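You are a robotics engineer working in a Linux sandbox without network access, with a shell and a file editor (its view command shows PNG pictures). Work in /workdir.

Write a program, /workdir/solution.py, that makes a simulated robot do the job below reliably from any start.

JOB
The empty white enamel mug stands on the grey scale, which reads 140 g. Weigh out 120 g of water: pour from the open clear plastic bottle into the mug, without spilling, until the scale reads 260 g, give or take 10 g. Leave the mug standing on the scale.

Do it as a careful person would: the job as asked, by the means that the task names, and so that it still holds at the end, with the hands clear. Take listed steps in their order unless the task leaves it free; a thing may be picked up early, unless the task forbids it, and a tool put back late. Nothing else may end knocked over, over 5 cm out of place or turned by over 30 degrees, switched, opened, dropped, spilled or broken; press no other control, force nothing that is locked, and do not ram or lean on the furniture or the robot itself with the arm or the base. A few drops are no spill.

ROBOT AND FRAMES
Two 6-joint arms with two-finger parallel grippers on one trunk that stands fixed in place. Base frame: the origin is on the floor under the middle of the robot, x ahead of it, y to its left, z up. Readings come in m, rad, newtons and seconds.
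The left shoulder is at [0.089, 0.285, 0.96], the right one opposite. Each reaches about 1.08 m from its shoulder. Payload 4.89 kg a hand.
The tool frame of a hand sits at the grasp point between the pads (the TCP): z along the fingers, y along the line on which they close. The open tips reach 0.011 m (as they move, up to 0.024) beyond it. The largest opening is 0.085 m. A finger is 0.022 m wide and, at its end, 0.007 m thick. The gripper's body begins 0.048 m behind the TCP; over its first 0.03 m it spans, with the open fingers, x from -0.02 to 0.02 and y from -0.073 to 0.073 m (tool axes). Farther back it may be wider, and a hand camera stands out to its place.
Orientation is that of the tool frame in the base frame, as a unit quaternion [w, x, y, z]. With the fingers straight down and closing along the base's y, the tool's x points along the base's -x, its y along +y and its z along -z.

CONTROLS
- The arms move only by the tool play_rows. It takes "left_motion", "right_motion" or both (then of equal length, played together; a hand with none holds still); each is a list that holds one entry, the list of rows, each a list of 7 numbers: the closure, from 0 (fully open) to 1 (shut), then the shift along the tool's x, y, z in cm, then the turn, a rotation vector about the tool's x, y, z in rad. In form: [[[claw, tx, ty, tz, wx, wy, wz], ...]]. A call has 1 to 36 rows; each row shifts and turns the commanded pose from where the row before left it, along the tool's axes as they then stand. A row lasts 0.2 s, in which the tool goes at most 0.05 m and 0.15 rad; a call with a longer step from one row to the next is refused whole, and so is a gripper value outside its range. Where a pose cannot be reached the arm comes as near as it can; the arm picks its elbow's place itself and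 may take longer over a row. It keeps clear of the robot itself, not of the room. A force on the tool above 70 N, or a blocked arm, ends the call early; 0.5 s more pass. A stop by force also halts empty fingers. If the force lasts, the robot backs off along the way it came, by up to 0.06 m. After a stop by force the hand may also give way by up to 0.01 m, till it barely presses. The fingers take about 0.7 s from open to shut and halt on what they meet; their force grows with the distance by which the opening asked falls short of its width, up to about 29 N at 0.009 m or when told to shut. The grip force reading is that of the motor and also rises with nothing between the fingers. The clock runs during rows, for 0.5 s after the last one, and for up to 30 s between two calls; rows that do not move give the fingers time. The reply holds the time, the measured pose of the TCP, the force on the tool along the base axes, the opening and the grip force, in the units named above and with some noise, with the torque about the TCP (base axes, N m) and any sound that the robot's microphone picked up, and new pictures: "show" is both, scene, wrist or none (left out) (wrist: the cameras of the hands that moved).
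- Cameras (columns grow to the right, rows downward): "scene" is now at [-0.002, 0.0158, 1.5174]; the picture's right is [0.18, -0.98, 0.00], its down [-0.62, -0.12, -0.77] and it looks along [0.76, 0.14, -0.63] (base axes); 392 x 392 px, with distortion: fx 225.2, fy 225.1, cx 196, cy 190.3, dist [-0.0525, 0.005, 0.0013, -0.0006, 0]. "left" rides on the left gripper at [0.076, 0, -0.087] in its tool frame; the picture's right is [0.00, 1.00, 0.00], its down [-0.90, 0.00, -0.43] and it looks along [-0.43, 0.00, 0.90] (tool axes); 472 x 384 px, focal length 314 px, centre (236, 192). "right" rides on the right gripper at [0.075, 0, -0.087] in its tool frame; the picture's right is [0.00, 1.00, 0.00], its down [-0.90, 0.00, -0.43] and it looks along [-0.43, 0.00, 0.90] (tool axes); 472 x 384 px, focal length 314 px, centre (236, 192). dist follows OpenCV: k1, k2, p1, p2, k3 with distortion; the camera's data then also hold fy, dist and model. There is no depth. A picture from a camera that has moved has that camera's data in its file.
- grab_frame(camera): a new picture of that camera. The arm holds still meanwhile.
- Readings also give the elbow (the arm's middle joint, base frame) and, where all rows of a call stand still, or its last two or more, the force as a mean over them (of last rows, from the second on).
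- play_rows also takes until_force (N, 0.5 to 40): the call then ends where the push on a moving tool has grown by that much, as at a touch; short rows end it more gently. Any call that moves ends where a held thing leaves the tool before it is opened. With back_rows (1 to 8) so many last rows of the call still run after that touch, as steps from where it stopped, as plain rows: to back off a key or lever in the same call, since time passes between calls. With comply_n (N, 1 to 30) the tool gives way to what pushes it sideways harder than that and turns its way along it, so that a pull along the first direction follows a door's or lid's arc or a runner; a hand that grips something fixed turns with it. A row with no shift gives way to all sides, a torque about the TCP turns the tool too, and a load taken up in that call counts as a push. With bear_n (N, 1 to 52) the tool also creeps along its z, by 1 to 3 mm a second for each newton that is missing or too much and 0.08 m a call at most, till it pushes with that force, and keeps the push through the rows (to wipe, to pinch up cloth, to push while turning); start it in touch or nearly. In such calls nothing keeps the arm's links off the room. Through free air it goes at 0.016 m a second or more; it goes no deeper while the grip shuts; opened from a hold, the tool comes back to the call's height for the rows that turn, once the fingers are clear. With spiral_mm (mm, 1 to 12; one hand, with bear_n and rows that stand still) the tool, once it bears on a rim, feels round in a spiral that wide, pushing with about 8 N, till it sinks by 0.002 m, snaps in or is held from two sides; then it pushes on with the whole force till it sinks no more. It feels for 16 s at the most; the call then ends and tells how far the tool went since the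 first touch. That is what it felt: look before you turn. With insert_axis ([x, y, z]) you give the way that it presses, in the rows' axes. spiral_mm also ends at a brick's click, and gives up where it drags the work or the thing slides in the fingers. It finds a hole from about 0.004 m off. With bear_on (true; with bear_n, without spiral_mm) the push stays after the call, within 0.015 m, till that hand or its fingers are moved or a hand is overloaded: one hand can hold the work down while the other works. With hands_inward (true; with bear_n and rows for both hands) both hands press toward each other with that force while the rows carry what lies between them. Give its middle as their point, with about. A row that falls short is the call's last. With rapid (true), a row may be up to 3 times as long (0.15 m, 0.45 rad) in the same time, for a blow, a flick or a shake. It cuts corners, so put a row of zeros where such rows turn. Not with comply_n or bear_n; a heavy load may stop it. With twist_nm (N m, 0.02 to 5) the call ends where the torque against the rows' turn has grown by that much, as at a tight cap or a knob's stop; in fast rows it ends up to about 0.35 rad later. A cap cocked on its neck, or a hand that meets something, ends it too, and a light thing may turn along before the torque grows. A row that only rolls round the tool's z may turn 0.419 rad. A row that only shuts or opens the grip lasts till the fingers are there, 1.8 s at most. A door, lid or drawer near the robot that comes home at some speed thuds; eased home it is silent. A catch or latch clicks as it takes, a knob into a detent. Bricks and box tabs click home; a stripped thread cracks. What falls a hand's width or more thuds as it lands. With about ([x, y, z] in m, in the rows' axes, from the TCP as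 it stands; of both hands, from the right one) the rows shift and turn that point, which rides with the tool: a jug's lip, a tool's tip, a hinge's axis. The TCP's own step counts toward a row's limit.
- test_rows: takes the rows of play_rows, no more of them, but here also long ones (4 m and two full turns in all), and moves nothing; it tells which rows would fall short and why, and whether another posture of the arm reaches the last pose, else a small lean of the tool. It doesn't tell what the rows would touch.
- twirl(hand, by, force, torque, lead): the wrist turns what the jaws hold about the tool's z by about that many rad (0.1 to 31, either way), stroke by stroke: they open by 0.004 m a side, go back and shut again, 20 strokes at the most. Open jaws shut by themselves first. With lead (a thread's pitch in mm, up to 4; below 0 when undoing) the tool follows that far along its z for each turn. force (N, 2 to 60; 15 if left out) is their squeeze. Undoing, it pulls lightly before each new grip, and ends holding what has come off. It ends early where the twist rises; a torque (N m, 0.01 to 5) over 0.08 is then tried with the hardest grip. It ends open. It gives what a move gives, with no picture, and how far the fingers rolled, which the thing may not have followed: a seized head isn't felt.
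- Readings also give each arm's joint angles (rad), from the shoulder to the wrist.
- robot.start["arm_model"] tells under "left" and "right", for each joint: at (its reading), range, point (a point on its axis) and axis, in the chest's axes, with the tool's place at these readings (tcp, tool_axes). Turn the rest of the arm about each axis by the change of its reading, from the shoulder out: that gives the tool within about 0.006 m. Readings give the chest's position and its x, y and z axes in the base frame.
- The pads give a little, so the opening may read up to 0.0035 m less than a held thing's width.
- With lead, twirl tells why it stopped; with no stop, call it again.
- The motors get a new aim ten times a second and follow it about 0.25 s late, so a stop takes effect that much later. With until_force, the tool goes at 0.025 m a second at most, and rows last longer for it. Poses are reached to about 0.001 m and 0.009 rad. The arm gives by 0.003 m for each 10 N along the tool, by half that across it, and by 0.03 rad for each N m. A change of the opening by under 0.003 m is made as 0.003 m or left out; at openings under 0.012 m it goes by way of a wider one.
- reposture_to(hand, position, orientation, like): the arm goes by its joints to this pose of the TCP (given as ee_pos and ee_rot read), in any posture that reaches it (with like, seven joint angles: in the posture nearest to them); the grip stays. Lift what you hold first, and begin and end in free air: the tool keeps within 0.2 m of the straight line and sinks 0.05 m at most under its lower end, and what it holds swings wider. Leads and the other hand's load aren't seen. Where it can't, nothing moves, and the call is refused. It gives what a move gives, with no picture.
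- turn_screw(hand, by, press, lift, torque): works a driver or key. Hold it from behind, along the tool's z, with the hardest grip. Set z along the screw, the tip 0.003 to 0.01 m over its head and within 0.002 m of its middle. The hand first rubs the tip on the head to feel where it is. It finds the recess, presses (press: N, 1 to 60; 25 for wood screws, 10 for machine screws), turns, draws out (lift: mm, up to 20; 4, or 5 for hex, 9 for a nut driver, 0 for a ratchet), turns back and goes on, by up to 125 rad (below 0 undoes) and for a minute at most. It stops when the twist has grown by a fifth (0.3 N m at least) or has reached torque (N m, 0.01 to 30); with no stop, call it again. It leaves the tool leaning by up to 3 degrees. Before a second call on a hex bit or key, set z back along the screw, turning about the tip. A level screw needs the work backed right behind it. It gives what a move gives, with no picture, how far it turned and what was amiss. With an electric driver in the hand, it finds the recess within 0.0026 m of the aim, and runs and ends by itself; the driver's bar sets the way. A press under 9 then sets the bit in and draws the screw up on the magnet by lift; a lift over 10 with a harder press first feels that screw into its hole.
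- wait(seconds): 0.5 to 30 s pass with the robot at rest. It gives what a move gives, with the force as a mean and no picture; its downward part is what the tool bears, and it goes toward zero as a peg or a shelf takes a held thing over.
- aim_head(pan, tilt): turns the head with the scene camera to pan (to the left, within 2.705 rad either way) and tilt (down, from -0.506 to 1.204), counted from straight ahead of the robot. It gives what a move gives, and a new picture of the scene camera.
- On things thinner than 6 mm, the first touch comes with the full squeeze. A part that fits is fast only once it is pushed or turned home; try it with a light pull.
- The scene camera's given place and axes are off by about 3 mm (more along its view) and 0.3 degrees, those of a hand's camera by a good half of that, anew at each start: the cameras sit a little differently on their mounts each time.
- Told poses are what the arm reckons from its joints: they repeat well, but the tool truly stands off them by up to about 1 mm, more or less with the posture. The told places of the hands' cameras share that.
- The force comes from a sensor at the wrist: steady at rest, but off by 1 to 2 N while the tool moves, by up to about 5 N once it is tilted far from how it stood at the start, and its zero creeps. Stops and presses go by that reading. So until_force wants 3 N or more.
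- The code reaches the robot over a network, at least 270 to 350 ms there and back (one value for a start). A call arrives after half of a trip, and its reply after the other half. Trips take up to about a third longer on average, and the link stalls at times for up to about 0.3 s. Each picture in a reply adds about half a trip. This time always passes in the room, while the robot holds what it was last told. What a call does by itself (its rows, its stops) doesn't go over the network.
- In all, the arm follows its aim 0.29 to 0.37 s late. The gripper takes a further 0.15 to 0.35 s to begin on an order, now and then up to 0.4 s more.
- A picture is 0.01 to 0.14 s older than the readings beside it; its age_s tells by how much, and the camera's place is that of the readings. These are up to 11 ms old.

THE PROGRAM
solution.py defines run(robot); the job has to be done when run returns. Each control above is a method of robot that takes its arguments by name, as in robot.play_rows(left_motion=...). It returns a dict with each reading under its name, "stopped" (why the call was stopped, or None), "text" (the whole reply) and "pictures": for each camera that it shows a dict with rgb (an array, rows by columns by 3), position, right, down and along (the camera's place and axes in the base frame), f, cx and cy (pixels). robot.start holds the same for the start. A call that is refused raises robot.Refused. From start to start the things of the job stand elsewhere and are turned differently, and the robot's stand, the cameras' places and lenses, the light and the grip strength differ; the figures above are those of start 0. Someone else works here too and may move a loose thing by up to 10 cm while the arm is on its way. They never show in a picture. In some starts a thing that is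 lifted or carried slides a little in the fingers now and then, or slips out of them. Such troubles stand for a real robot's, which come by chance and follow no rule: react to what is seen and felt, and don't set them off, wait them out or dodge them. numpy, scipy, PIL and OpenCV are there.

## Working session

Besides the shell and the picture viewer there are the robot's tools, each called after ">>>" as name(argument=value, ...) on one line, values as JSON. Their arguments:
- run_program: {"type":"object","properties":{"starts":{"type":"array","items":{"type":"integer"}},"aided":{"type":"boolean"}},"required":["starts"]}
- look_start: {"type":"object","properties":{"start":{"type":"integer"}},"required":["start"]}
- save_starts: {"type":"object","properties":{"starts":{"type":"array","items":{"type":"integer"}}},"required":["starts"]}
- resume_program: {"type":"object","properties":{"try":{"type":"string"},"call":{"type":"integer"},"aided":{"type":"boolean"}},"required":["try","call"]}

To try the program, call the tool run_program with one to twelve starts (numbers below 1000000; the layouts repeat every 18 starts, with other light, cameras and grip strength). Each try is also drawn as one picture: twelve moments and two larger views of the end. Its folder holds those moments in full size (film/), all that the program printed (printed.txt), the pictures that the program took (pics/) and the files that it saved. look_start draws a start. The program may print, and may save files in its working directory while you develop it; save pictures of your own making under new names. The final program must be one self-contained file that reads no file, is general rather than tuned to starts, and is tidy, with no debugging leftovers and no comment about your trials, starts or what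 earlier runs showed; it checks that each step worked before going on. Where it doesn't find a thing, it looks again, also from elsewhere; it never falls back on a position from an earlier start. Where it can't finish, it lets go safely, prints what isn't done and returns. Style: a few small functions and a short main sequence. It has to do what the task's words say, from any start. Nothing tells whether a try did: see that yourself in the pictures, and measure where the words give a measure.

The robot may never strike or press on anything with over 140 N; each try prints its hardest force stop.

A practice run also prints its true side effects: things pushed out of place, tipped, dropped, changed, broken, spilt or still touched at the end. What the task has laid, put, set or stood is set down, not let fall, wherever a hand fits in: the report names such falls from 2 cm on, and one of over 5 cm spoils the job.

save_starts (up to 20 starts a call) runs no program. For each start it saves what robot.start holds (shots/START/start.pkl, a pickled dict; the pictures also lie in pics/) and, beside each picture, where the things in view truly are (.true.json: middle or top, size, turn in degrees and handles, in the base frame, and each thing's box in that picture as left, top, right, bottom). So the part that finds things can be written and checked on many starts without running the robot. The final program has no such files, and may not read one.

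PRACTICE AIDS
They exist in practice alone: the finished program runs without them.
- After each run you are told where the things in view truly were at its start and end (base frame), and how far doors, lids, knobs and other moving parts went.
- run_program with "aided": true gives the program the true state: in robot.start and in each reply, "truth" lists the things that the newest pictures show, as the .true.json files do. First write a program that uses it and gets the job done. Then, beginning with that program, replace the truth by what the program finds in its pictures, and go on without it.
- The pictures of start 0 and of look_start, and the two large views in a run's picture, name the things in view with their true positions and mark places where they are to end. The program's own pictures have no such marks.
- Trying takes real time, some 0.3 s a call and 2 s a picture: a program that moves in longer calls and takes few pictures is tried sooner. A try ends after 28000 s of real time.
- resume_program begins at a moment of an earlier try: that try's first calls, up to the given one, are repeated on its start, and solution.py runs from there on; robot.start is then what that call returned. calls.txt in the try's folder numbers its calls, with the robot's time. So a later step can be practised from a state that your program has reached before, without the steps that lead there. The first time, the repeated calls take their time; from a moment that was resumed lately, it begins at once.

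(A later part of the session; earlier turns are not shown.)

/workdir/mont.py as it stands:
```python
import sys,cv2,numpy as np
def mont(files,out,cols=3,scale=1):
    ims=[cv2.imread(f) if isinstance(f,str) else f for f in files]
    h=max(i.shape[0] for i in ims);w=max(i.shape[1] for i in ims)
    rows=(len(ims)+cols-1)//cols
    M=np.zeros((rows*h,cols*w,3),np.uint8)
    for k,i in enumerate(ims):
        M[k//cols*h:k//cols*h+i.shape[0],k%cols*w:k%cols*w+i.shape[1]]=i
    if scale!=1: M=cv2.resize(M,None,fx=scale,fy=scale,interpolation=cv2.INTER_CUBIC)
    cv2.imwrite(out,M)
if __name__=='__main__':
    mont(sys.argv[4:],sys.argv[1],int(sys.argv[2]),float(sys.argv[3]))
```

View /workdir/v/a.png

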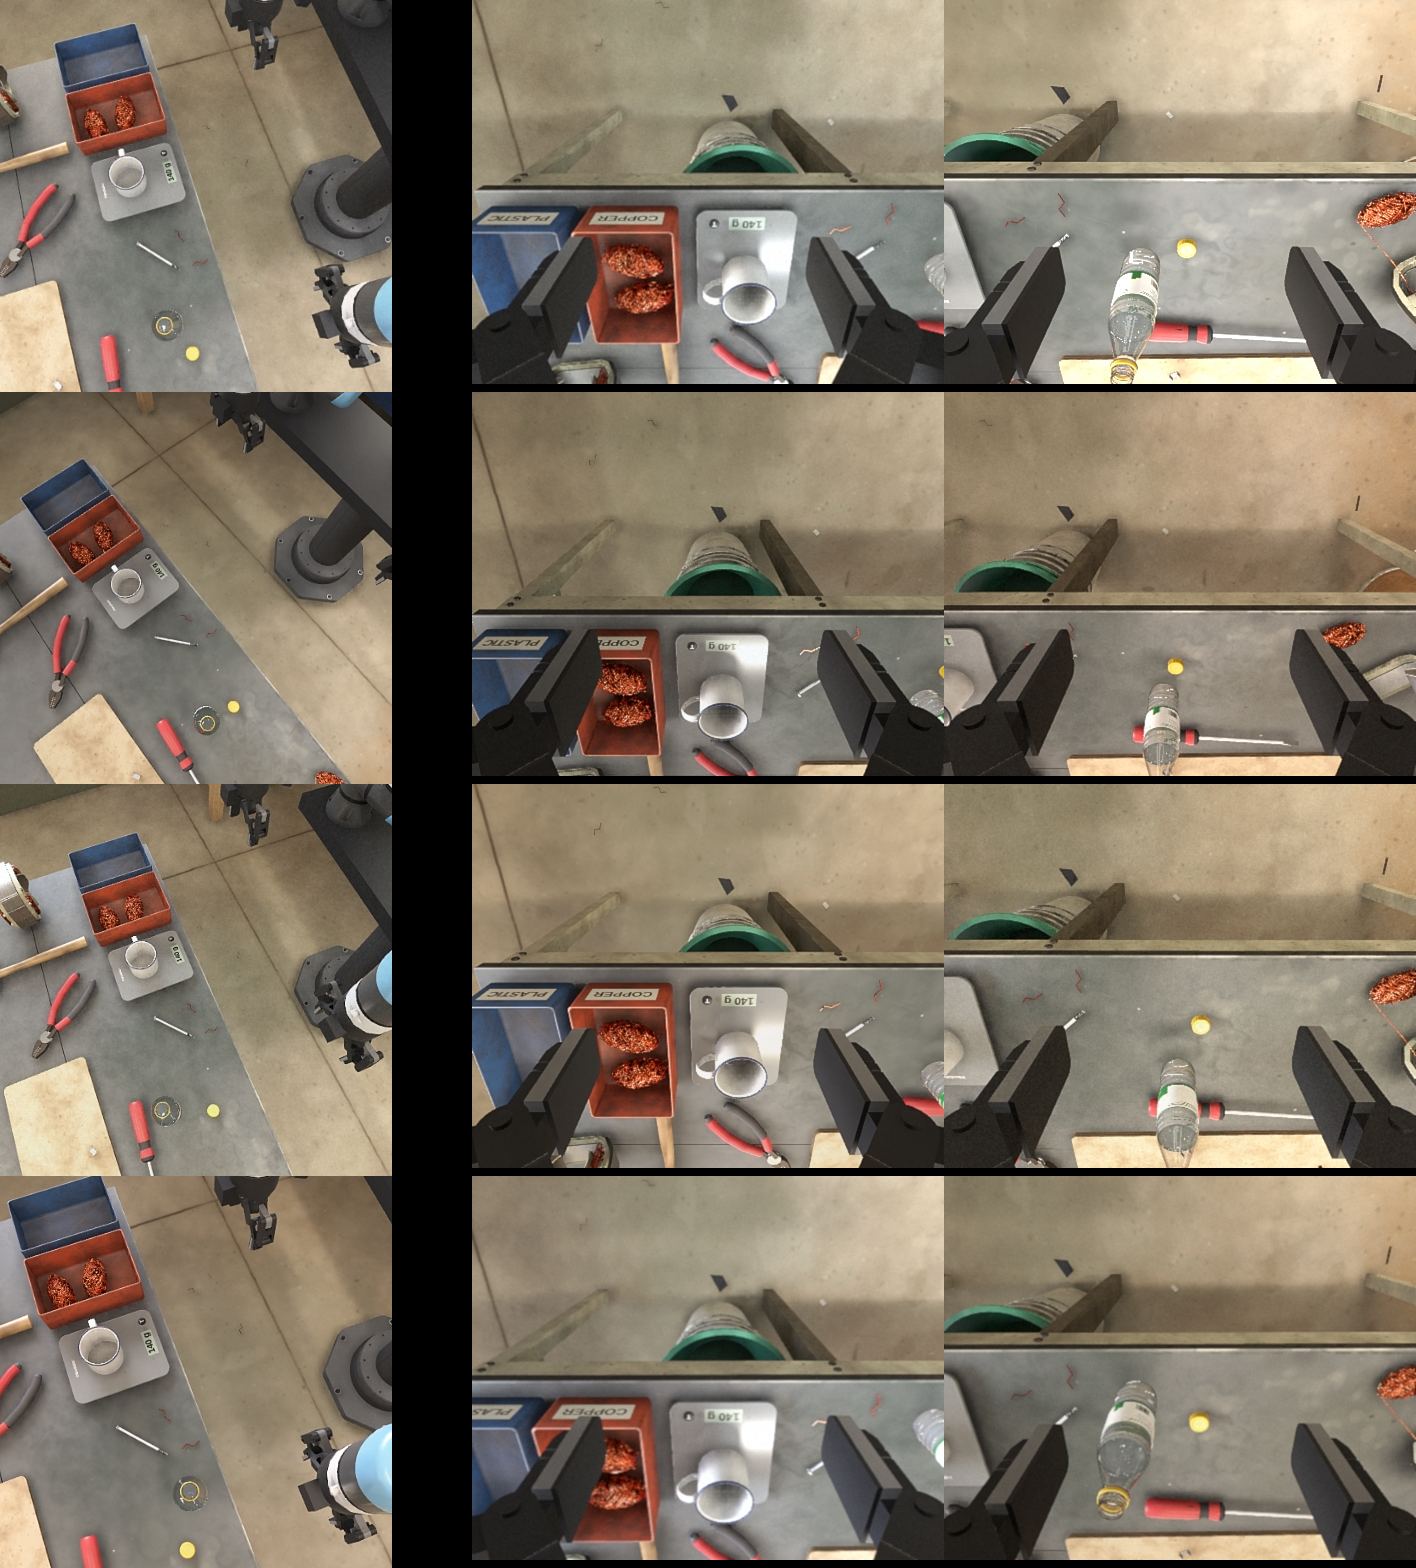

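View /workdir/v/b.png

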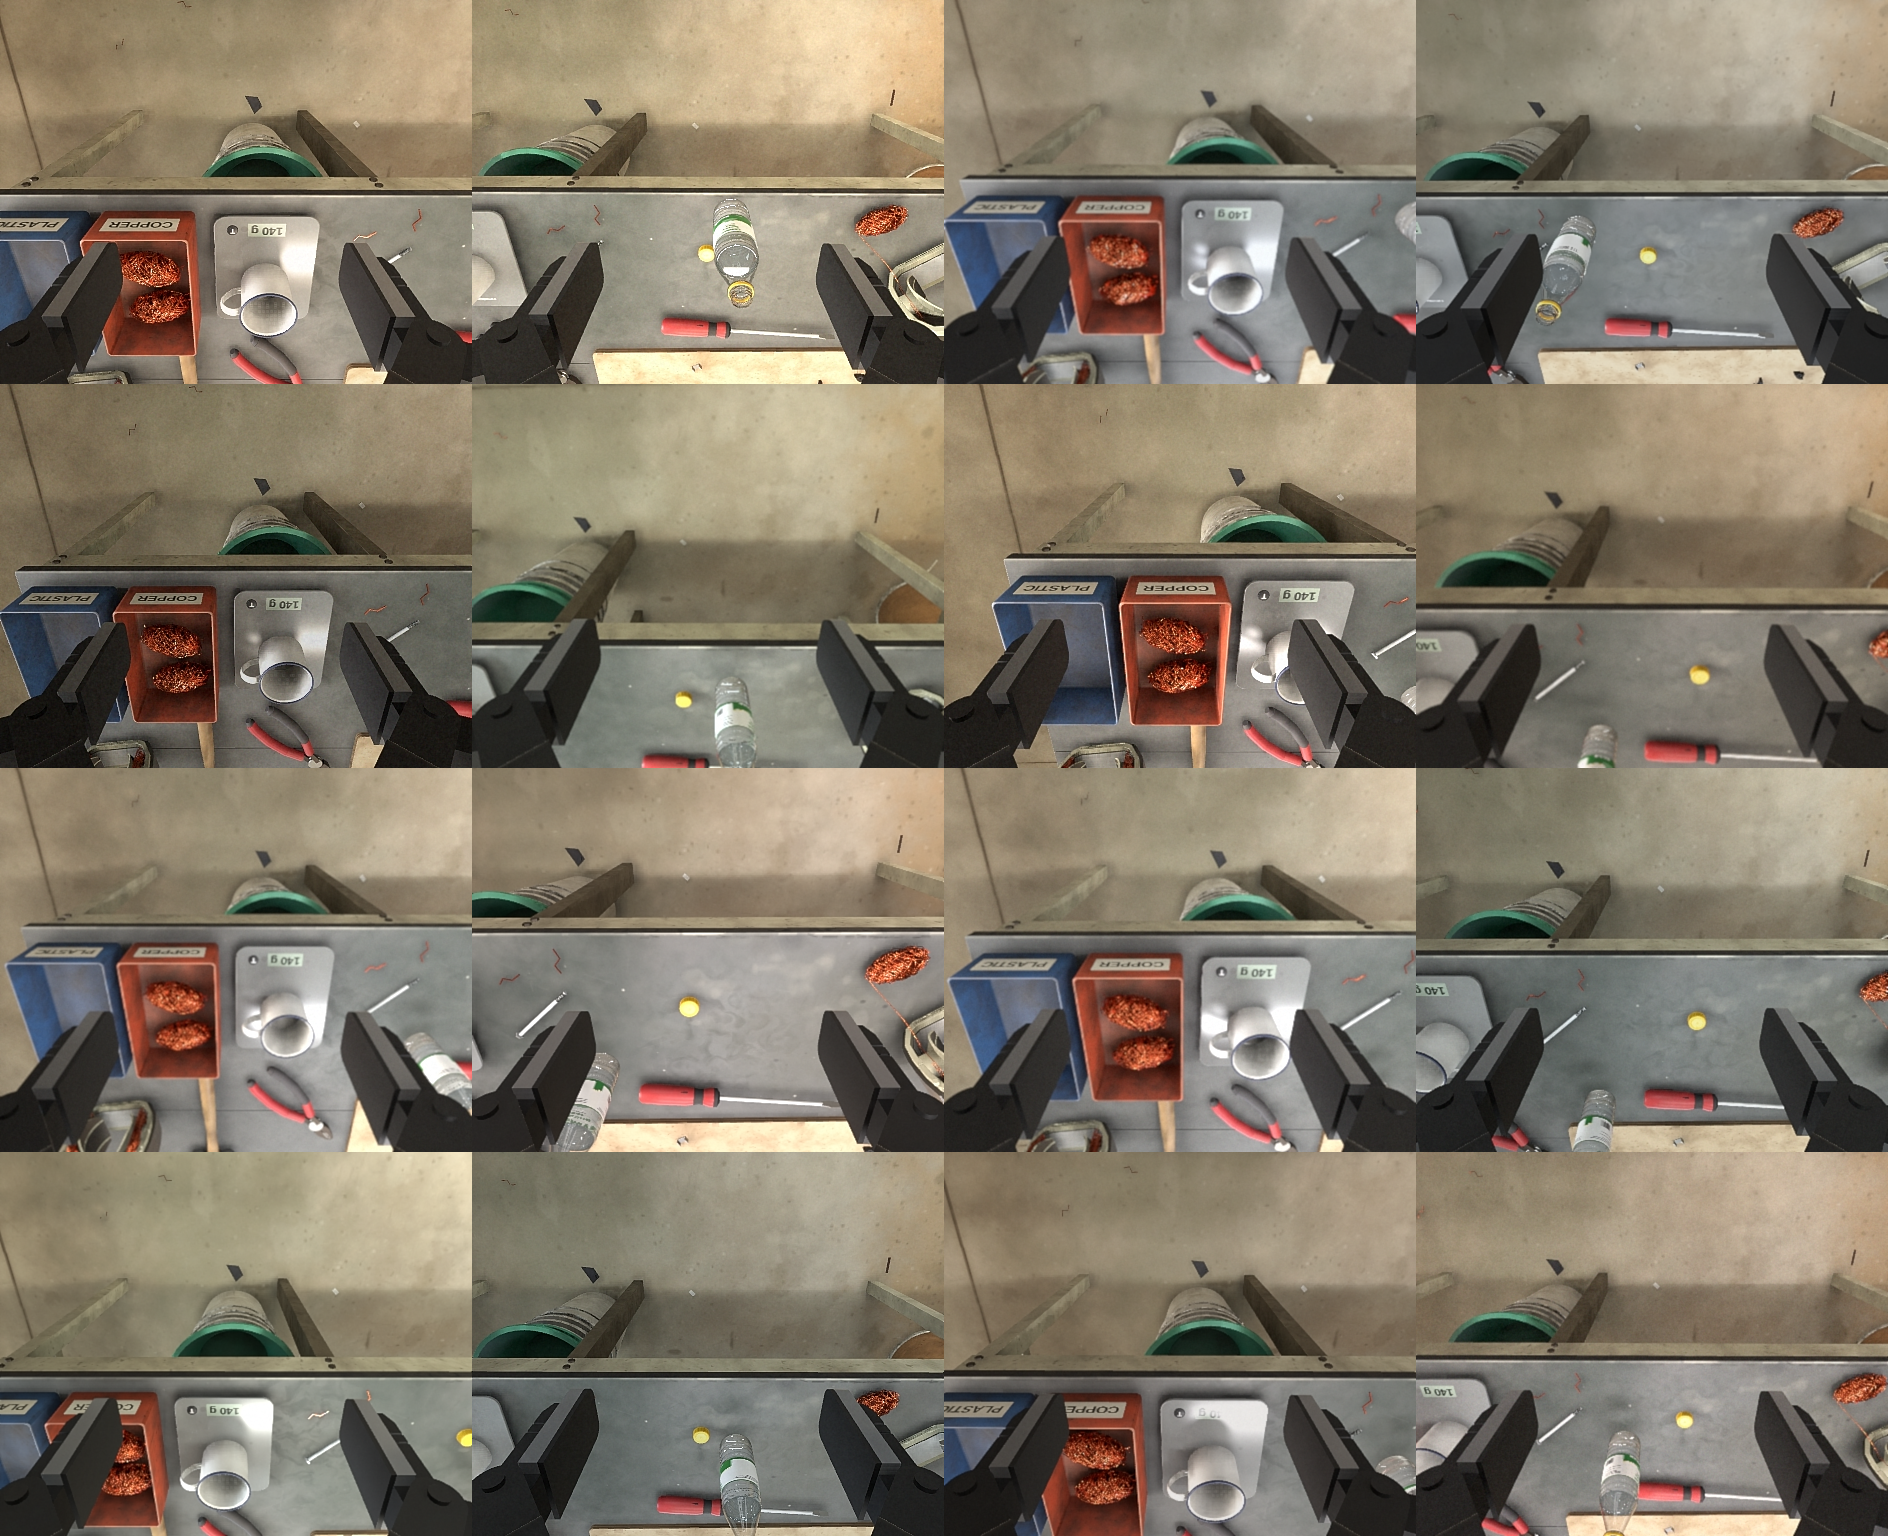

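```bash
cd /workdir; python3 - <<'E'
import cv2,numpy as np
from mont import mont
a=cv2.imread('shots/9/pics/000_left.png')[190:320,200:330]
b=cv2.imread('shots/5/pics/000_left.png')[240:384,130:274]
c=cv2.imread('shots/9/pics/000_right.png')[205:345,200:340]
d=cv2.imread('shots/16/pics/000_right.png')[235:375,200:340]
mont([cv2.resize(np.ascontiguousarray(x[::-1,::-1]),(520,520),interpolation=cv2.INTER_CUBIC) for x in (a,b,c,d)],'v/a.png',2)
E
cat > kin.py <<'E'
import numpy as np,pickle
from scipy.spatial.transform import Rotation as Rot
from scipy.optimize import least_squares
M=pickle.load(open('/workdir/shots/0/start.pkl','rb'))['arm_model']
CH=np.array([0,0,0.96])
def fk(h,q):
    m=M[h];R=np.eye(3);t=np.zeros(3);pts=[]
    for i in range(7):
        p=np.array(m['point'][i]);pts.append(R@p+t+CH)
        r=Rot.from_rotvec(np.array(m['axis'][i])*(q[i]-m['at'][i])).as_matrix()
        t=t+R@(p-r@p);R=R@r
    return R@np.array(m['tcp'])+t+CH,R@np.array(m['tool_axes']).T,np.array(pts)
def ik(h,p,R,q0):
    def f(q):
        a,b,_=fk(h,q);return np.r_[a-p,0.3*Rot.from_matrix(b@R.T).as_rotvec(),q[2]]
    s=least_squares(f,q0);return s.x,np.linalg.norm(s.fun)
def side(yaw,roll=0):
    z=np.array([np.cos(yaw),np.sin(yaw),0]);x=np.array([0,0,1.]);R=np.c_[x,np.cross(z,x),z]
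    return R@Rot.from_rotvec([0,0,roll]).as_matrix()
if __name__=='__main__':
    np.set_printoptions(precision=3,suppress=True,linewidth=200)
    for p,yaw,roll in [([.6,.3,.95],0,0),([.55,.27,.81],0,0),([.766,.273,.81],0,0),([.886,.4,.81],0,0),([1.018,.07,.81],-.3,0),([1.1,.0,.81],-.3,0),([.99,-.125,.84],-.5,0),([.99,-.125,.84],-.5,1.7),([.89,-.025,.84],-.5,1.7)]:
        q,e=ik('left',np.array(p),side(yaw,roll),[0,.6,0,1.4,.4,-1.57,0])
        print(p,yaw,roll,q,round(e,4),fk('left',q)[2][3:].round(2).tolist())
E
python3 kin.py
```

```text
[0.6, 0.3, 0.95] 0 0 [-0.048  0.182 -0.     2.379  0.991 -1.523 -0.   ] 0.0 [[0.14, 0.42, 1.38], [0.35, 0.43, 1.05], [0.36, 0.3, 1.05], [0.46, 0.3, 0.95]]
[0.55, 0.27, 0.81] 0 0 [ 0.063  0.636 -0.     2.494  1.56  -1.634 -0.   ] 0.0 [[0.31, 0.4, 1.3], [0.32, 0.4, 0.91], [0.31, 0.27, 0.91], [0.41, 0.27, 0.81]]
[0.766, 0.273, 0.81] 0 0 [ 0.028  0.776  0.     1.917  1.122 -1.599 -0.   ] 0.0 [[0.36, 0.4, 1.26], [0.53, 0.4, 0.91], [0.52, 0.27, 0.91], [0.62, 0.27, 0.81]]
[0.886, 0.4, 0.81] 0 0 [-0.197  0.902  0.     1.596  0.927 -1.374 -0.   ] 0.0 [[0.39, 0.48, 1.22], [0.62, 0.52, 0.91], [0.64, 0.4, 0.91], [0.74, 0.4, 0.81]]
[1.018, 0.07, 0.81] -0.3 0 [ 0.193  1.303 -0.     0.695  0.427 -1.464 -0.   ] 0.0 [[0.46, 0.33, 1.07], [0.81, 0.27, 0.91], [0.79, 0.14, 0.91], [0.88, 0.11, 0.81]]
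[1.1, 0.0, 0.81] -0.3 0 [ 0.241  1.64   0.     0.     0.11  -1.499  0.003] 0.0522 [[0.47, 0.31, 0.93], [0.85, 0.22, 0.9], [0.82, 0.1, 0.9], [0.92, 0.06, 0.81]]
[0.99, -0.125, 0.84] -0.5 0 [ 0.376  1.597 -0.     0.     0.034 -1.446  0.001] 0.008 [[0.45, 0.26, 0.95], [0.82, 0.11, 0.94], [0.77, -0.0, 0.94], [0.86, -0.05, 0.84]]
[0.99, -0.125, 0.84] -0.5 1.7 [ 0.376  1.597  0.     0.     0.034 -1.446 -1.699] 0.008 [[0.45, 0.26, 0.95], [0.82, 0.11, 0.94], [0.77, -0.0, 0.94], [0.86, -0.05, 0.84]]
[0.89, -0.025, 0.84] -0.5 1.7 [ 0.297  1.053 -0.     1.145  0.627 -1.368 -1.7  ] 0.0 [[0.41, 0.31, 1.17], [0.71, 0.21, 0.94], [0.68, 0.09, 0.94], [0.77, 0.04, 0.84]]
```

View /workdir/v/a.png

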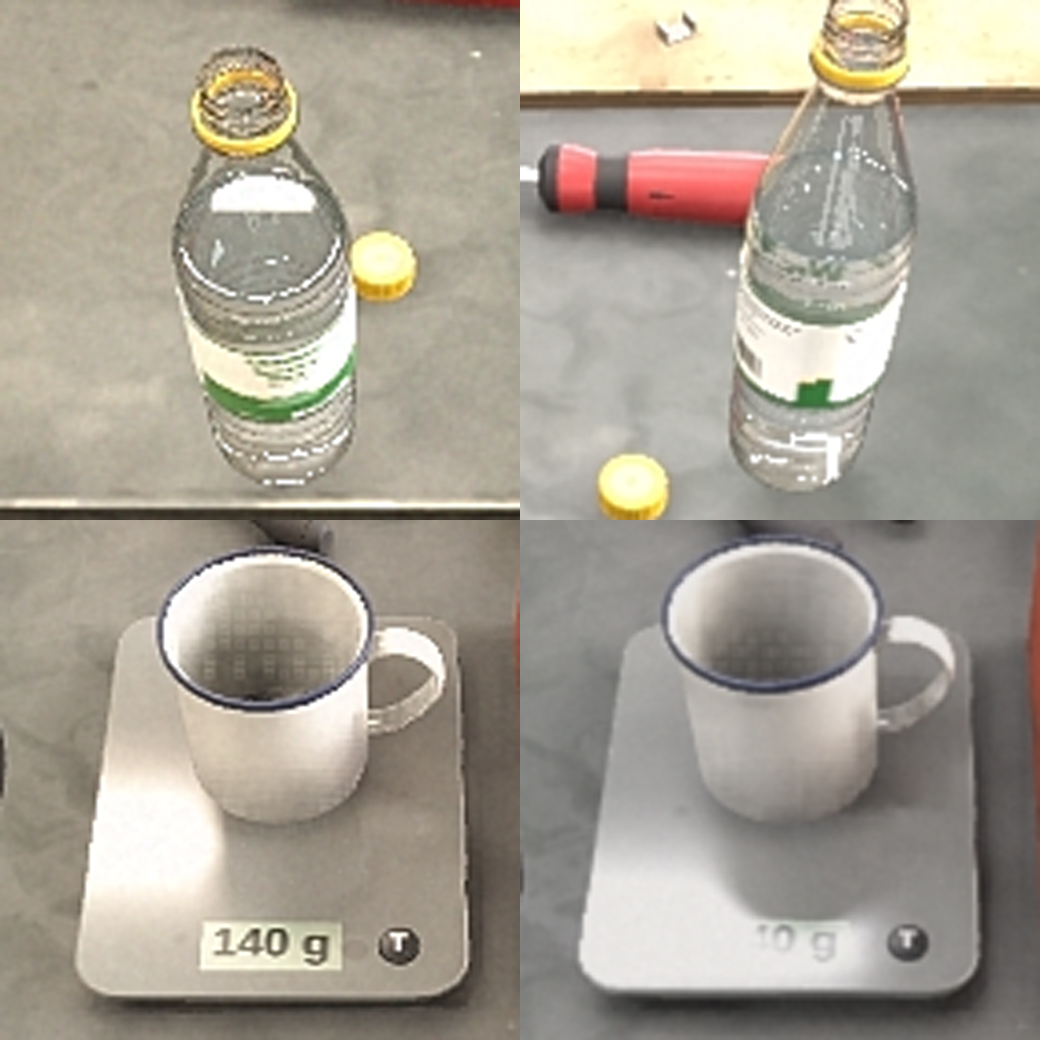

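```bash
cd /workdir; cat > lib0.py <<'E'
import numpy as np, cv2, pickle
from scipy.spatial.transform import Rotation as Rot
np.set_printoptions(precision=4,suppress=True,linewidth=200)
UP=np.array([0,0,1.])
def unit(v): return np.asarray(v,float)/np.linalg.norm(v)
def rot(v): return Rot.from_rotvec(v).as_matrix()
def side(yaw,roll=0):
    z=np.array([np.cos(yaw),np.sin(yaw),0]);R=np.c_[UP,np.cross(z,UP),z]
    return R@rot([0,0,roll])
def quat(R):
    x,y,z,w=Rot.from_matrix(R).as_quat();return [w,x,y,z]
CAM=np.array([0.0755,0,-0.087]); CAMR=np.c_[[0,1,0],[-0.902,0,-0.432],[-0.432,0,0.902]]
def look_pose(eye,target,down=(1,0,0)):
    a=unit(np.array(target)-eye); r=unit(np.cross(down,a)); d=np.cross(a,r)
    R=np.c_[r,d,a]@CAMR.T
    R=Rot.from_matrix(R).as_matrix()
    return eye-R@CAM,R
class Rig:
    def __init__(s,robot):
        s.robot=robot;s.r=robot.start;s.claw={'left':0.,'right':0.};s.log=[]
    def note(s,r):
        s.r=r; s.log.append({k:v for k,v in r.items() if k not in('text','arm_model')})
        if r.get('stopped'): print('STOP',r['stopped'])
        return r
    def pose(s,h):
        w,x,y,z=s.r[h+'_ee_rot'];return np.array(s.r[h+'_ee_pos']),Rot.from_quat([x,y,z,w]).as_matrix()
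    def play(s,h,rows,show='none',**kw):
        for i in range(0,len(rows),36):
            r=s.note(s.robot.play_rows(**{h+'_motion':[[list(map(float,x)) for x in rows[i:i+36]]]},show=show if i+36>=len(rows) else 'none',**kw))
            if r['stopped']: break
        return r
    def follow(s,h,poses,show='none',**kw):
        p,R=s.pose(h);rows=[]
        for q,Q in poses:
            rows.append([s.claw[h],*(R.T@(q-p)*100),*Rot.from_matrix(R.T@Q).as_rotvec()]);p,R=q,Q
        return s.play(h,rows,show,**kw)
    def go(s,h,q,Q=None,v=0.2,w=0.6,show='none',**kw):
        p,R=s.pose(h);Q=R if Q is None else Q;q=np.array(q,float)
        rv=Rot.from_matrix(R.T@Q).as_rotvec()
        n=int(np.ceil(max(np.linalg.norm(q-p)/v,np.linalg.norm(rv)/w)*1.57/0.2))+1
        u=(1-np.cos(np.pi*np.arange(1,n+1)/n))/2
        return s.follow(h,[(p+t*(q-p),R@rot(t*rv)) for t in u],show,**kw)
    def grip(s,h,c,show='none'):
        s.claw[h]=c;return s.play(h,[[c,0,0,0,0,0,0]],show)
    def pic(s,c):
        r=s.robot.grab_frame(camera=c);s.log.append(r);return r
    def save(s): pickle.dump(s.log,open('log.pkl','wb'))
def thing(r,name):
    T=r['truth'];T=T['things'] if isinstance(T,dict) else T
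    for t in T:
        if t['name']==name: return t
E
cat > e1.py <<'E'
def run(robot):
    g=Rig(robot)
    try: exp(g,robot)
    finally: g.save()
def exp(g,robot):
    print(robot.start['truth'])
    b=np.array(thing(robot.start,'water bottle')['centre']);m=np.array(thing(robot.start,'enamel mug')['centre'])+[0,0.016,0.04]
    disp=m+[-0.104,0.012,-0.08]
    g.go('right',*look_pose(m+[-0.1,0,0.27],m+[-0.04,0,-0.04]),show='wrist')
    g.go('right',*look_pose(m+[-0.22,-0.06,0.14],m+[-0.06,0.0,-0.05],down=(1,0.3,0)),show='wrist')
    r=g.pic('right');print(r.keys(),r['text'])
    yaw=np.arctan2(b[1]-0.285,b[0]-0.09)
    R=side(yaw);z=R[:,2]
    b[2]=0.80
    p=b-0.25*z+[0,0,0.18]
    r=g.note(robot.reposture_to(hand='left',position=p.tolist(),orientation=quat(R),like=[0,0.3,0,2.2,1.0,-1.57,0]))
    print(r['text'])
    g.pic('left')
    g.go('left',b-0.2*z+[0,0,0.04],R,show='wrist')
    g.go('left',b-0.09*z+[0,0,0.04],R,show='wrist')
    g.go('left',b-0.09*z,R,show='wrist')
    g.go('left',b,R,v=0.1,show='wrist')
    r=g.note(robot.wait(seconds=1));print(r['text'])
    r=g.grip('left',1,show='wrist');print(r['text'])
    g.go('left',b+[0,0,0.04],R,v=0.05,show='both')
    for i in range(4):
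        r=g.note(robot.wait(seconds=1));print(r['left_contact_force'],r['left_wrist_torque'],r['left_ee_pos'],r['left_opening'])
    for i in range(3):
        r=g.play('left',[[1,0,0,0,0,0,0]]);print(r['left_contact_force'],r['left_wrist_torque'],r['left_ee_pos'],r['left_ee_rot'])
    print(g.pic('left')['truth'])
E
cat lib0.py e1.py > solution.py
```

```text
(no output)
```

>>> run_program(starts=[0], aided=true)

```text
start 0: the program ran to its end; ended at 41 s after 20 calls; force stops 0; side effects: water bottle is still touched; picture: runs/002_start0/film.png
truly, at the start (base frame, m): water bottle middle [0.886, 0.397, 0.816], turned -147.0 degrees; enamel mug middle [0.833, -0.13, 0.768], turned -90.0 degrees; scrap scale tare button middle [0.729, -0.17, 0.729], slid to -0.0 (shut 0.0, open 0.002); lid middle [0.8, 0.33, 0.716], turned -90.0 degrees; copper wire ball middle [0.721, 0.637, 0.728], turned -62.0 degrees; copper lead snip middle [0.751, 0.051, 0.712], turned -70.0 degrees
truly, at the end (base frame, m): water bottle middle [0.887, 0.397, 0.856], turned -147.0 degrees; enamel mug middle [0.833, -0.13, 0.768], turned -90.0 degrees; scrap scale tare button middle [0.729, -0.17, 0.729], slid to -0.0 (shut 0.0, open 0.002); lid middle [0.8, 0.33, 0.716], turned -90.0 degrees; long flat screwdriver middle [0.996, 0.42, 0.726], turned 85.0 degrees; scrap scale middle [0.815, -0.115, 0.719], turned -90.0 degrees; finished copper bundle middle [0.8, -0.31, 0.737], turned -105.0 degrees; copper bin middle [0.82, -0.305, 0.752], turned -90.0 degrees; copper lead snip middle [0.751, 0.051, 0.712], turned -70.0 degrees; spring clip middle [1.113, 0.308, 0.726], turned -60.0 degrees; finished copper bundle middle [0.885, -0.3, 0.737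], turned -80.0 degrees; long bolt middle [0.816, 0.088, 0.714], turned 132.0 degrees; plywood board middle [1.176, 0.523, 0.716], turned -89.0 degrees; broken plastic piece middle [1.177, 0.596, 0.728], turned 50.0 degrees; plastic bin middle [0.82, -0.475, 0.752], turned -90.0 degrees; broken plastic piece middle [1.144, 0.688, 0.728], turned -80.0 degrees
truly, parts that move: scrap scale tare button slides from 0 (shut) to 2 (open) mm: -0 at the start, -0 to -0 on the way, -0 at the end; pliers handle turns from 0 (shut) to 32 (open) degrees: 0 at the start, 0 to 0 on the way, 0 at the end
 0.7, -5.7] [0.05, -0.14, -0.06] [0.8864, 0.3967, 0.8396] [-0.049, 0.705, 0.051, 0.705]
[{'name': 'water bottle', 'centre': [0.887, 0.397, 0.856], 'size': [0.064, 0.064, 0.213], 'yaw': -147.0, 'tilt': 0, 'foot_top_z': [0.749, 0.963]}, {'name': 'enamel mug', 'centre': [0.833, -0.13, 0.768], 'size': [0.118, 0.086, 0.08], 'yaw': -90.0, 'tilt': 0, 'foot_top_z': [0.728, 0.808], 'handles': [[0.833, -0.187, 0.779]]}, {'name': 'scrap scale tare button', 'centre': [0.729, -0.17, 0.729], 'handles': [[0.729, -0.17, 0.731]], 'moves': 'slides', 'axis': [0.0, 0.0, -1.0], 'now': -0.0, 'shut_open': [0.0, 0.002]}, {'name': 'lid', 'centre': [0.8, 0.33, 0.716], 'size': [0.032, 0.032, 0.013], 'yaw': -90.0, 'tilt': 0, 'foot_top_z': [0.71, 0.723]}, {'name': 'long flat screwdriver', 'centre': [0.996, 0.42, 0.726], 'size': [0.372, 0.033, 0.033], 'yaw': 85.0, 'tilt': 8, 'foot_top_z': [0.707, 0.745]}, {'name': 'scrap scale', 'centre': [0.815, -0.115, 0.719], 'size': [0.17, 0.22, 0.018], 'yaw': -90.0, 'tilt': 0, 'foot_top_z': [0.71, 0.728]}, {'name': 'finished copper bundle', 'centre': [0.8, -0.31, 0.737], 'size': [0.101, 0.05, 0.046], 'yaw': -105.0, 'tilt': 0, 'foot_top_z': [0.714, 0.76]}, {'name': 'copper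 bin', 'centre': [0.82, -0.305, 0.752], 'size': [0.15, 0.235, 0.085], 'yaw': -90.0, 'tilt': 0, 'foot_top_z': [0.71, 0.795]}, {'name': 'copper lead snip', 'centre': [0.751, 0.051, 0.712], 'size': [0.04, 0.015, 0.006], 'yaw': -70.0, 'tilt': 0, 'foot_top_z': [0.709, 0.715]}, {'name': 'spring clip', 'centre': [1.113, 0.308, 0.726], 'size': [0.02, 0.012, 0.009], 'yaw': -60.0, 'tilt': 0, 'foot_top_z': [0.722, 0.731]}, {'name': 'finished copper bundle', 'centre': [0.885, -0.3, 0.737], 'size': [0.101, 0.05, 0.046], 'yaw': -80.0, 'tilt': 0, 'foot_top_z': [0.714, 0.76]}, {'name': 'long bolt', 'centre': [0.816, 0.088, 0.714], 'size': [0.125, 0.011, 0.013], 'yaw': 132.0, 'tilt': 30, 'foot_top_z': [0.705, 0.724]}, {'name': 'plywood board', 'centre': [1.176, 0.523, 0.716], 'size': [0.9, 0.225, 0.012], 'yaw': -89.0, 'tilt': 0, 'foot_top_z': [0.71, 0.722]}, {'name': 'broken plastic piece', 'centre': [1.177, 0.596, 0.728], 'size': [0.024, 0.036, 0.013], 'yaw': 50.0, 'tilt': 0, 'foot_top_z': [0.722, 0.735]}, {'name': 'plastic bin', 'centre': [0.82, -0.475, 0.752], 'size': [0.15, 0.235, 0.085], 'yaw': -90.0, 'tilt': 0, 'foot_top_z': [0.71, 0.795]}, {'name': 'broken plastic piece', 'centre': [1.144, 0.688, 0.728], 'size': [0.025, 0.021, 0.011], 'yaw': -80.0, 'tilt': 0, 'foot_top_z': [0.722, 0.733]}]
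```

```bash
cd /workdir/runs/002_start0; ls . pics film; cat calls.txt; cut -c1-400 printed.txt | grep -v -e chest -e elbow -e right_; cd /workdir; python3 mont.py v/a.png 3 1 $(ls runs/002_start0/pics/*.png | tail -n +4)
```

```text
.:
calls.txt
film
film.png
log.pkl
pics
printed.txt
solution.py

film:
00_0s.png
01_6s.png
02_6s.png
03_12s.png
04_17s.png
05_23s.png
06_23s.png
07_28s.png
08_34s.png
09_40s.png
10_40s.png
11_41s.png

pics:
000_left.json
000_left.png
000_right.json
000_right.png
000_scene.json
000_scene.png
001_right.json
001_right.png
002_right.json
002_right.png
004_right.json
004_right.png
007_left.json
007_left.png
008_left.json
008_left.png
009_left.json
009_left.png
011_left.json
011_left.png
012_left.json
012_left.png
015_left.json
015_left.png
016_left.json
016_left.png
016_scene.json
016_scene.png
026_left.json
026_left.png
1 3.3 s play_rows
2 6.2 s play_rows
3 6.7 s grab_frame
4 11.5 s reposture_to
5 11.8 s grab_frame
6 14.3 s play_rows
7 16.7 s play_rows
8 18.4 s play_rows
9 21.3 s play_rows
10 23.2 s wait
11 25.7 s play_rows
12 28.4 s play_rows
13 30.6 s wait
14 32.4 s wait
15 34.2 s wait
16 36.0 s wait
17 37.3 s play_rows
18 38.5 s play_rows
19 39.8 s play_rows
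20 40.2 s grab_frame
[{'name': 'water bottle', 'centre': [0.886, 0.397, 0.816], 'size': [0.064, 0.064, 0.213], 'yaw': -147.0, 'tilt': 0, 'foot_top_z': [0.71, 0.923]}, {'name': 'enamel mug', 'centre': [0.833, -0.13, 0.768], 'size': [0.118, 0.086, 0.08], 'yaw': -90.0, 'tilt': 0, 'foot_top_z': [0.728, 0.808], 'handles': [[0.833, -0.187, 0.779]]}, {'name': 'scrap scale tare button', 'centre': [0.729, -0.17, 0.729], 'handl
dict_keys(['stopped', 'text', 'taken', 'truth', 'pictures']) taken
clock: 11.5
left_ee_pos: [0.6387, 0.3618, 0.9799]
left_ee_rot: [-0.048, 0.705, 0.051, 0.706]
left_contact_force: [-0.9, 0.3, -1.1]
left_wrist_torque: [0.05, -0.08, 0.0]
left_opening: 0.0853
left_gripper_force: 0.0
left_joint angles: [-0.126, 0.169, 0.0, 2.271, 0.869, -1.585, 0.003]
head pan, tilt: [0.187, 0.686]
clock: 23.2
left_ee_pos: [0.8856, 0.3965, 0.7996]
left_ee_rot: [-0.05, 0.705, 0.047, 0.706]
left_contact_force: [-1.2, 0.2, -1.3]
left_mean force: [-1.09, 0.13, -1.3]
left_wrist_torque: [0.06, -0.12, 0.0]
left_opening: 0.0853
left_gripper_force: 0.1
left_joint angles: [-0.134, 0.927, 0.0, 1.578, 0.935, -1.574, -0.003]
head pan, tilt: [0.187, 0.686]
clock: 25.7
left_ee_pos: [0.8859, 0.3966, 0.7997]
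left_ee_rot: [-0.049, 0.705, 0.048, 0.705]
left_contact_force: [-0.8, 0.2, -1.1]
left_mean force: [-0.78, 0.21, -1.04]
left_wrist_torque: [0.04, -0.09, 0.02]
left_opening: 0.0605
left_gripper_force: 29.0
left_joint angles: [-0.134, 0.929, 0.0, 1.578, 0.934, -1.574, -0.002]
left joints allow a turn about the tool's z of: [2.967, -2.967]
head pan, tilt: [0.187, 0.686]
[-0.7, 0.6, -5.4] [0.04, -0.1, -0.05] [0.8864, 0.3967, 0.8395] 0.0605
[-0.7, 0.7, -5.6] [0.05, -0.13, -0.06] [0.8864, 0.3967, 0.8396] 0.0605
[-0.8, 0.6, -5.7] [0.04, -0.14, -0.04] [0.8864, 0.3967, 0.8395] 0.0605
[-0.8, 0.6, -5.5] [0.05, -0.11, -0.06] [0.8864, 0.3967, 0.8395] 0.0605
[-0.8, 0.8, -5.5] [0.05, -0.13, -0.08] [0.8864, 0.3967, 0.8395] [-0.048, 0.706, 0.051, 0.705]
[-0.9, 0.6, -5.7] [0.05, -0.14, -0.04] [0.8864, 0.3967, 0.8396] [-0.049, 0.705, 0.051, 0.705]
[-0.7, 0.7, -5.7] [0.05, -0.14, -0.06] [0.8864, 0.3967, 0.8396] [-0.049, 0.705, 0.051, 0.705]
[{'name': 'water bottle', 'centre': [0.887, 0.397, 0.856], 'size': [0.064, 0.064, 0.213], 'yaw': -147.0, 'tilt': 0, 'foot_top_z': [0.749, 0.963]}, {'name': 'enamel mug', 'centre': [0.833, -0.13, 0.768], 'size': [0.118, 0.086, 0.08], 'yaw': -90.0, 'tilt': 0, 'foot_top_z': [0.728, 0.808], 'handles': [[0.833, -0.187, 0.779]]}, {'name': 'scrap scale tare button', 'centre': [0.729, -0.17, 0.729], 'hand
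```

View /workdir/runs/002_start0/film.png

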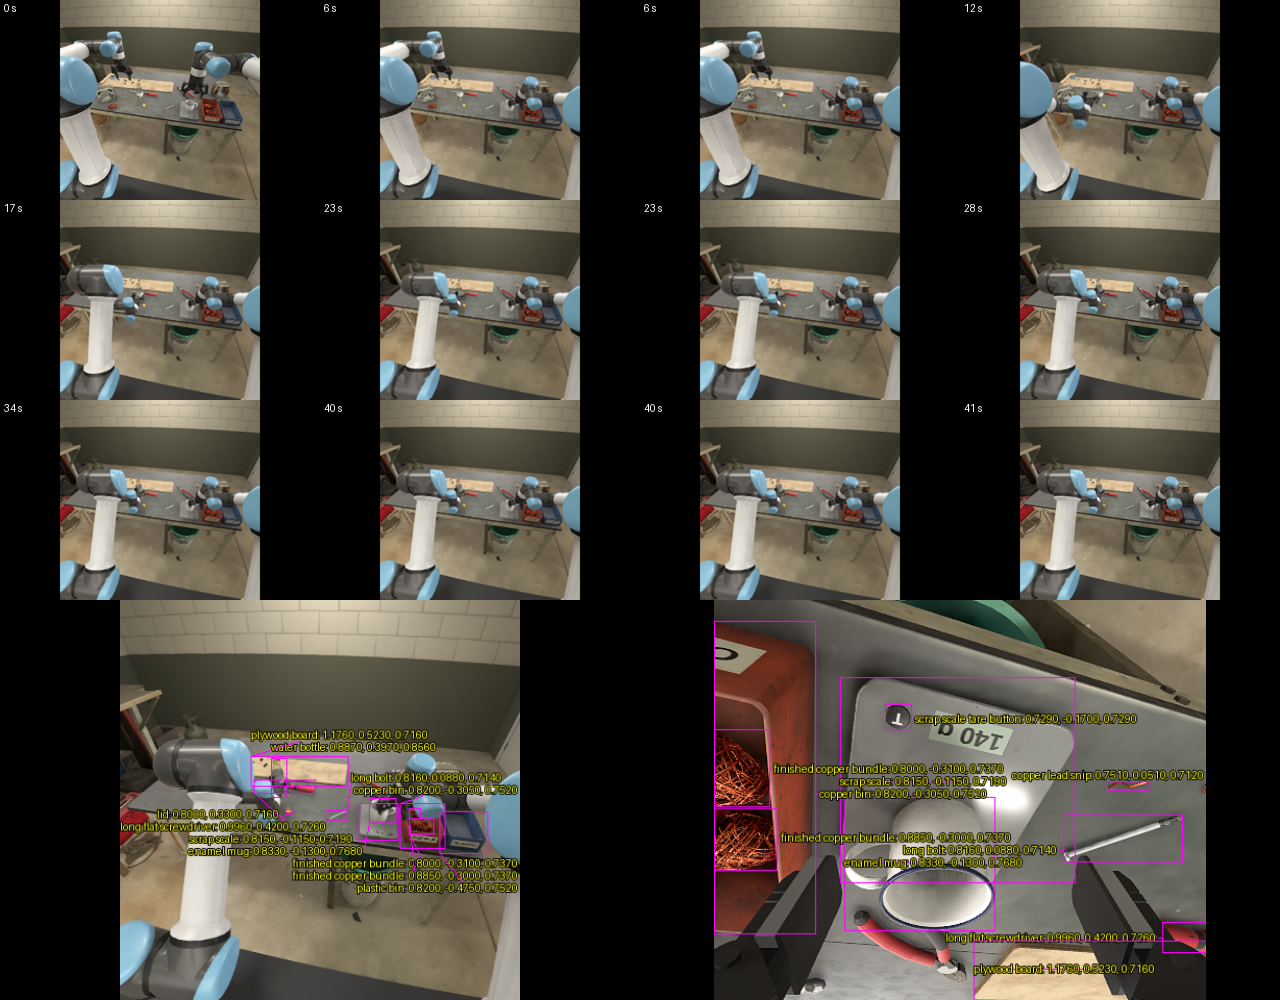

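View /workdir/v/a.png

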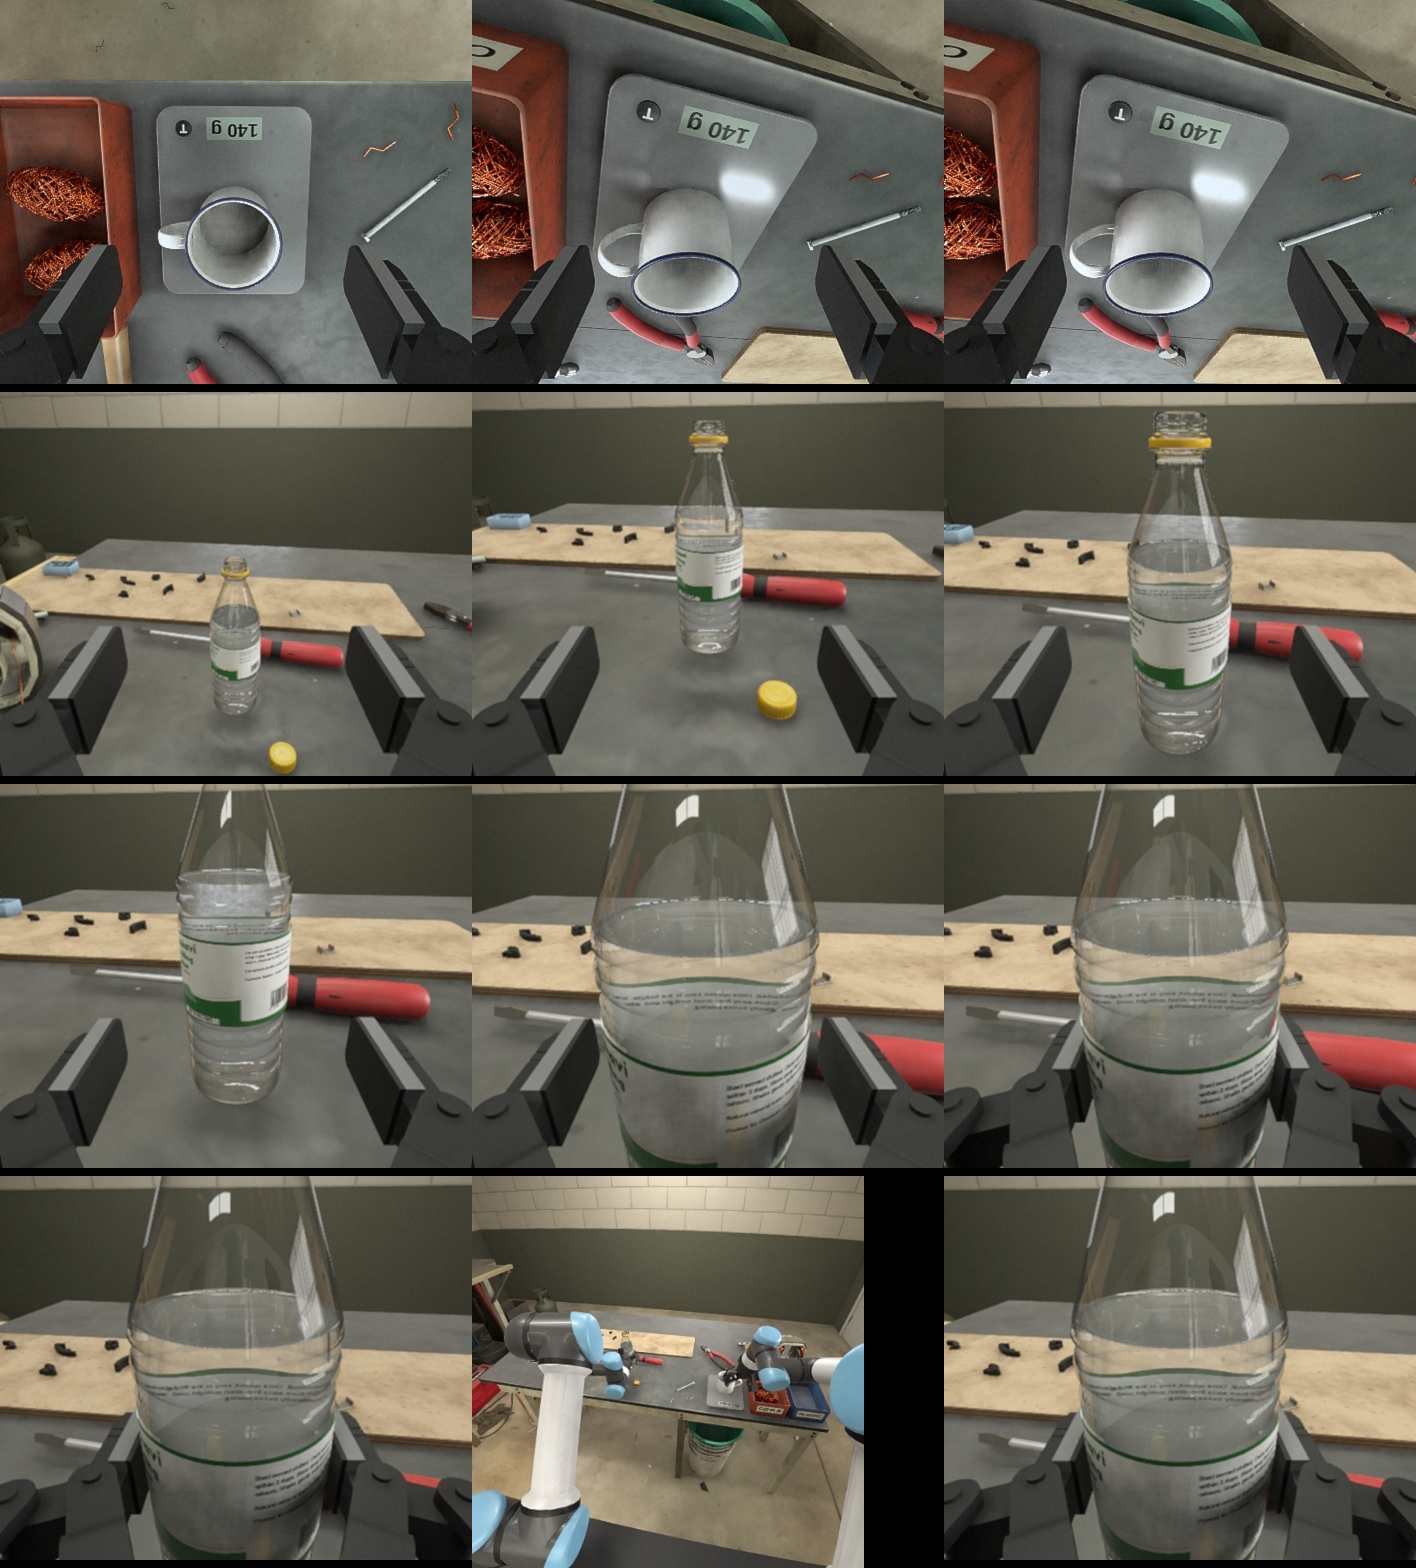

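```bash
cd /workdir; cat > vis.py <<'E'
import json,cv2,numpy as np
def load(f):
    p=json.load(open(f.replace('.png','.json')))
    p={k:(np.array(v) if isinstance(v,list) else v) for k,v in p.items()}
    p['rgb']=cv2.imread(f)[:,:,::-1].copy();return p
def proj(p,X):
    d=np.asarray(X)-p['position'];z=d@p['along']
    return np.stack([p['cx']+p['f']*(d@p['right'])/z,p['cy']+p['f']*(d@p['down'])/z],-1)
def plane(p,o,u,v,w,h,res):
    a,b=np.meshgrid((np.arange(w)-w/2+.5)*res,(np.arange(h)-h/2+.5)*res)
    uv=proj(p,np.array(o)+a[...,None]*np.array(u)+b[...,None]*np.array(v)).astype(np.float32)-0.5
    return cv2.remap(p['rgb'],uv[...,0],uv[...,1],cv2.INTER_CUBIC)
E
python3 - <<'E'
from vis import *
from mont import mont
p=load('runs/002_start0/pics/009_left.png')
r=p['right']
im=plane(p,[0.8864,0.3968,0.82],r,[0,0,-1],400,960,0.00025)[:,:,::-1].copy()
for k in range(0,23):
    y=int(480+(0.11-k*0.01)/0.00025);cv2.line(im,(0,y),(30,y),(0,255,255),1);cv2.putText(im,str(k),(32,y+4),0,0.4,(0,255,255))
for k in range(-4,5):
    x=200+k*40;cv2.line(im,(x,0),(x,15),(0,255,255),1)
p=load('runs/002_start0/pics/001_right.png')
im2=plane(p,[0.815,-0.115,0.728],[0,-1,0],[-1,0,0],800,960,0.00025)[:,:,::-1].copy()
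cv2.imwrite('v/a.png',np.hstack([im,im2]))
E
```

```text
(no output)
```

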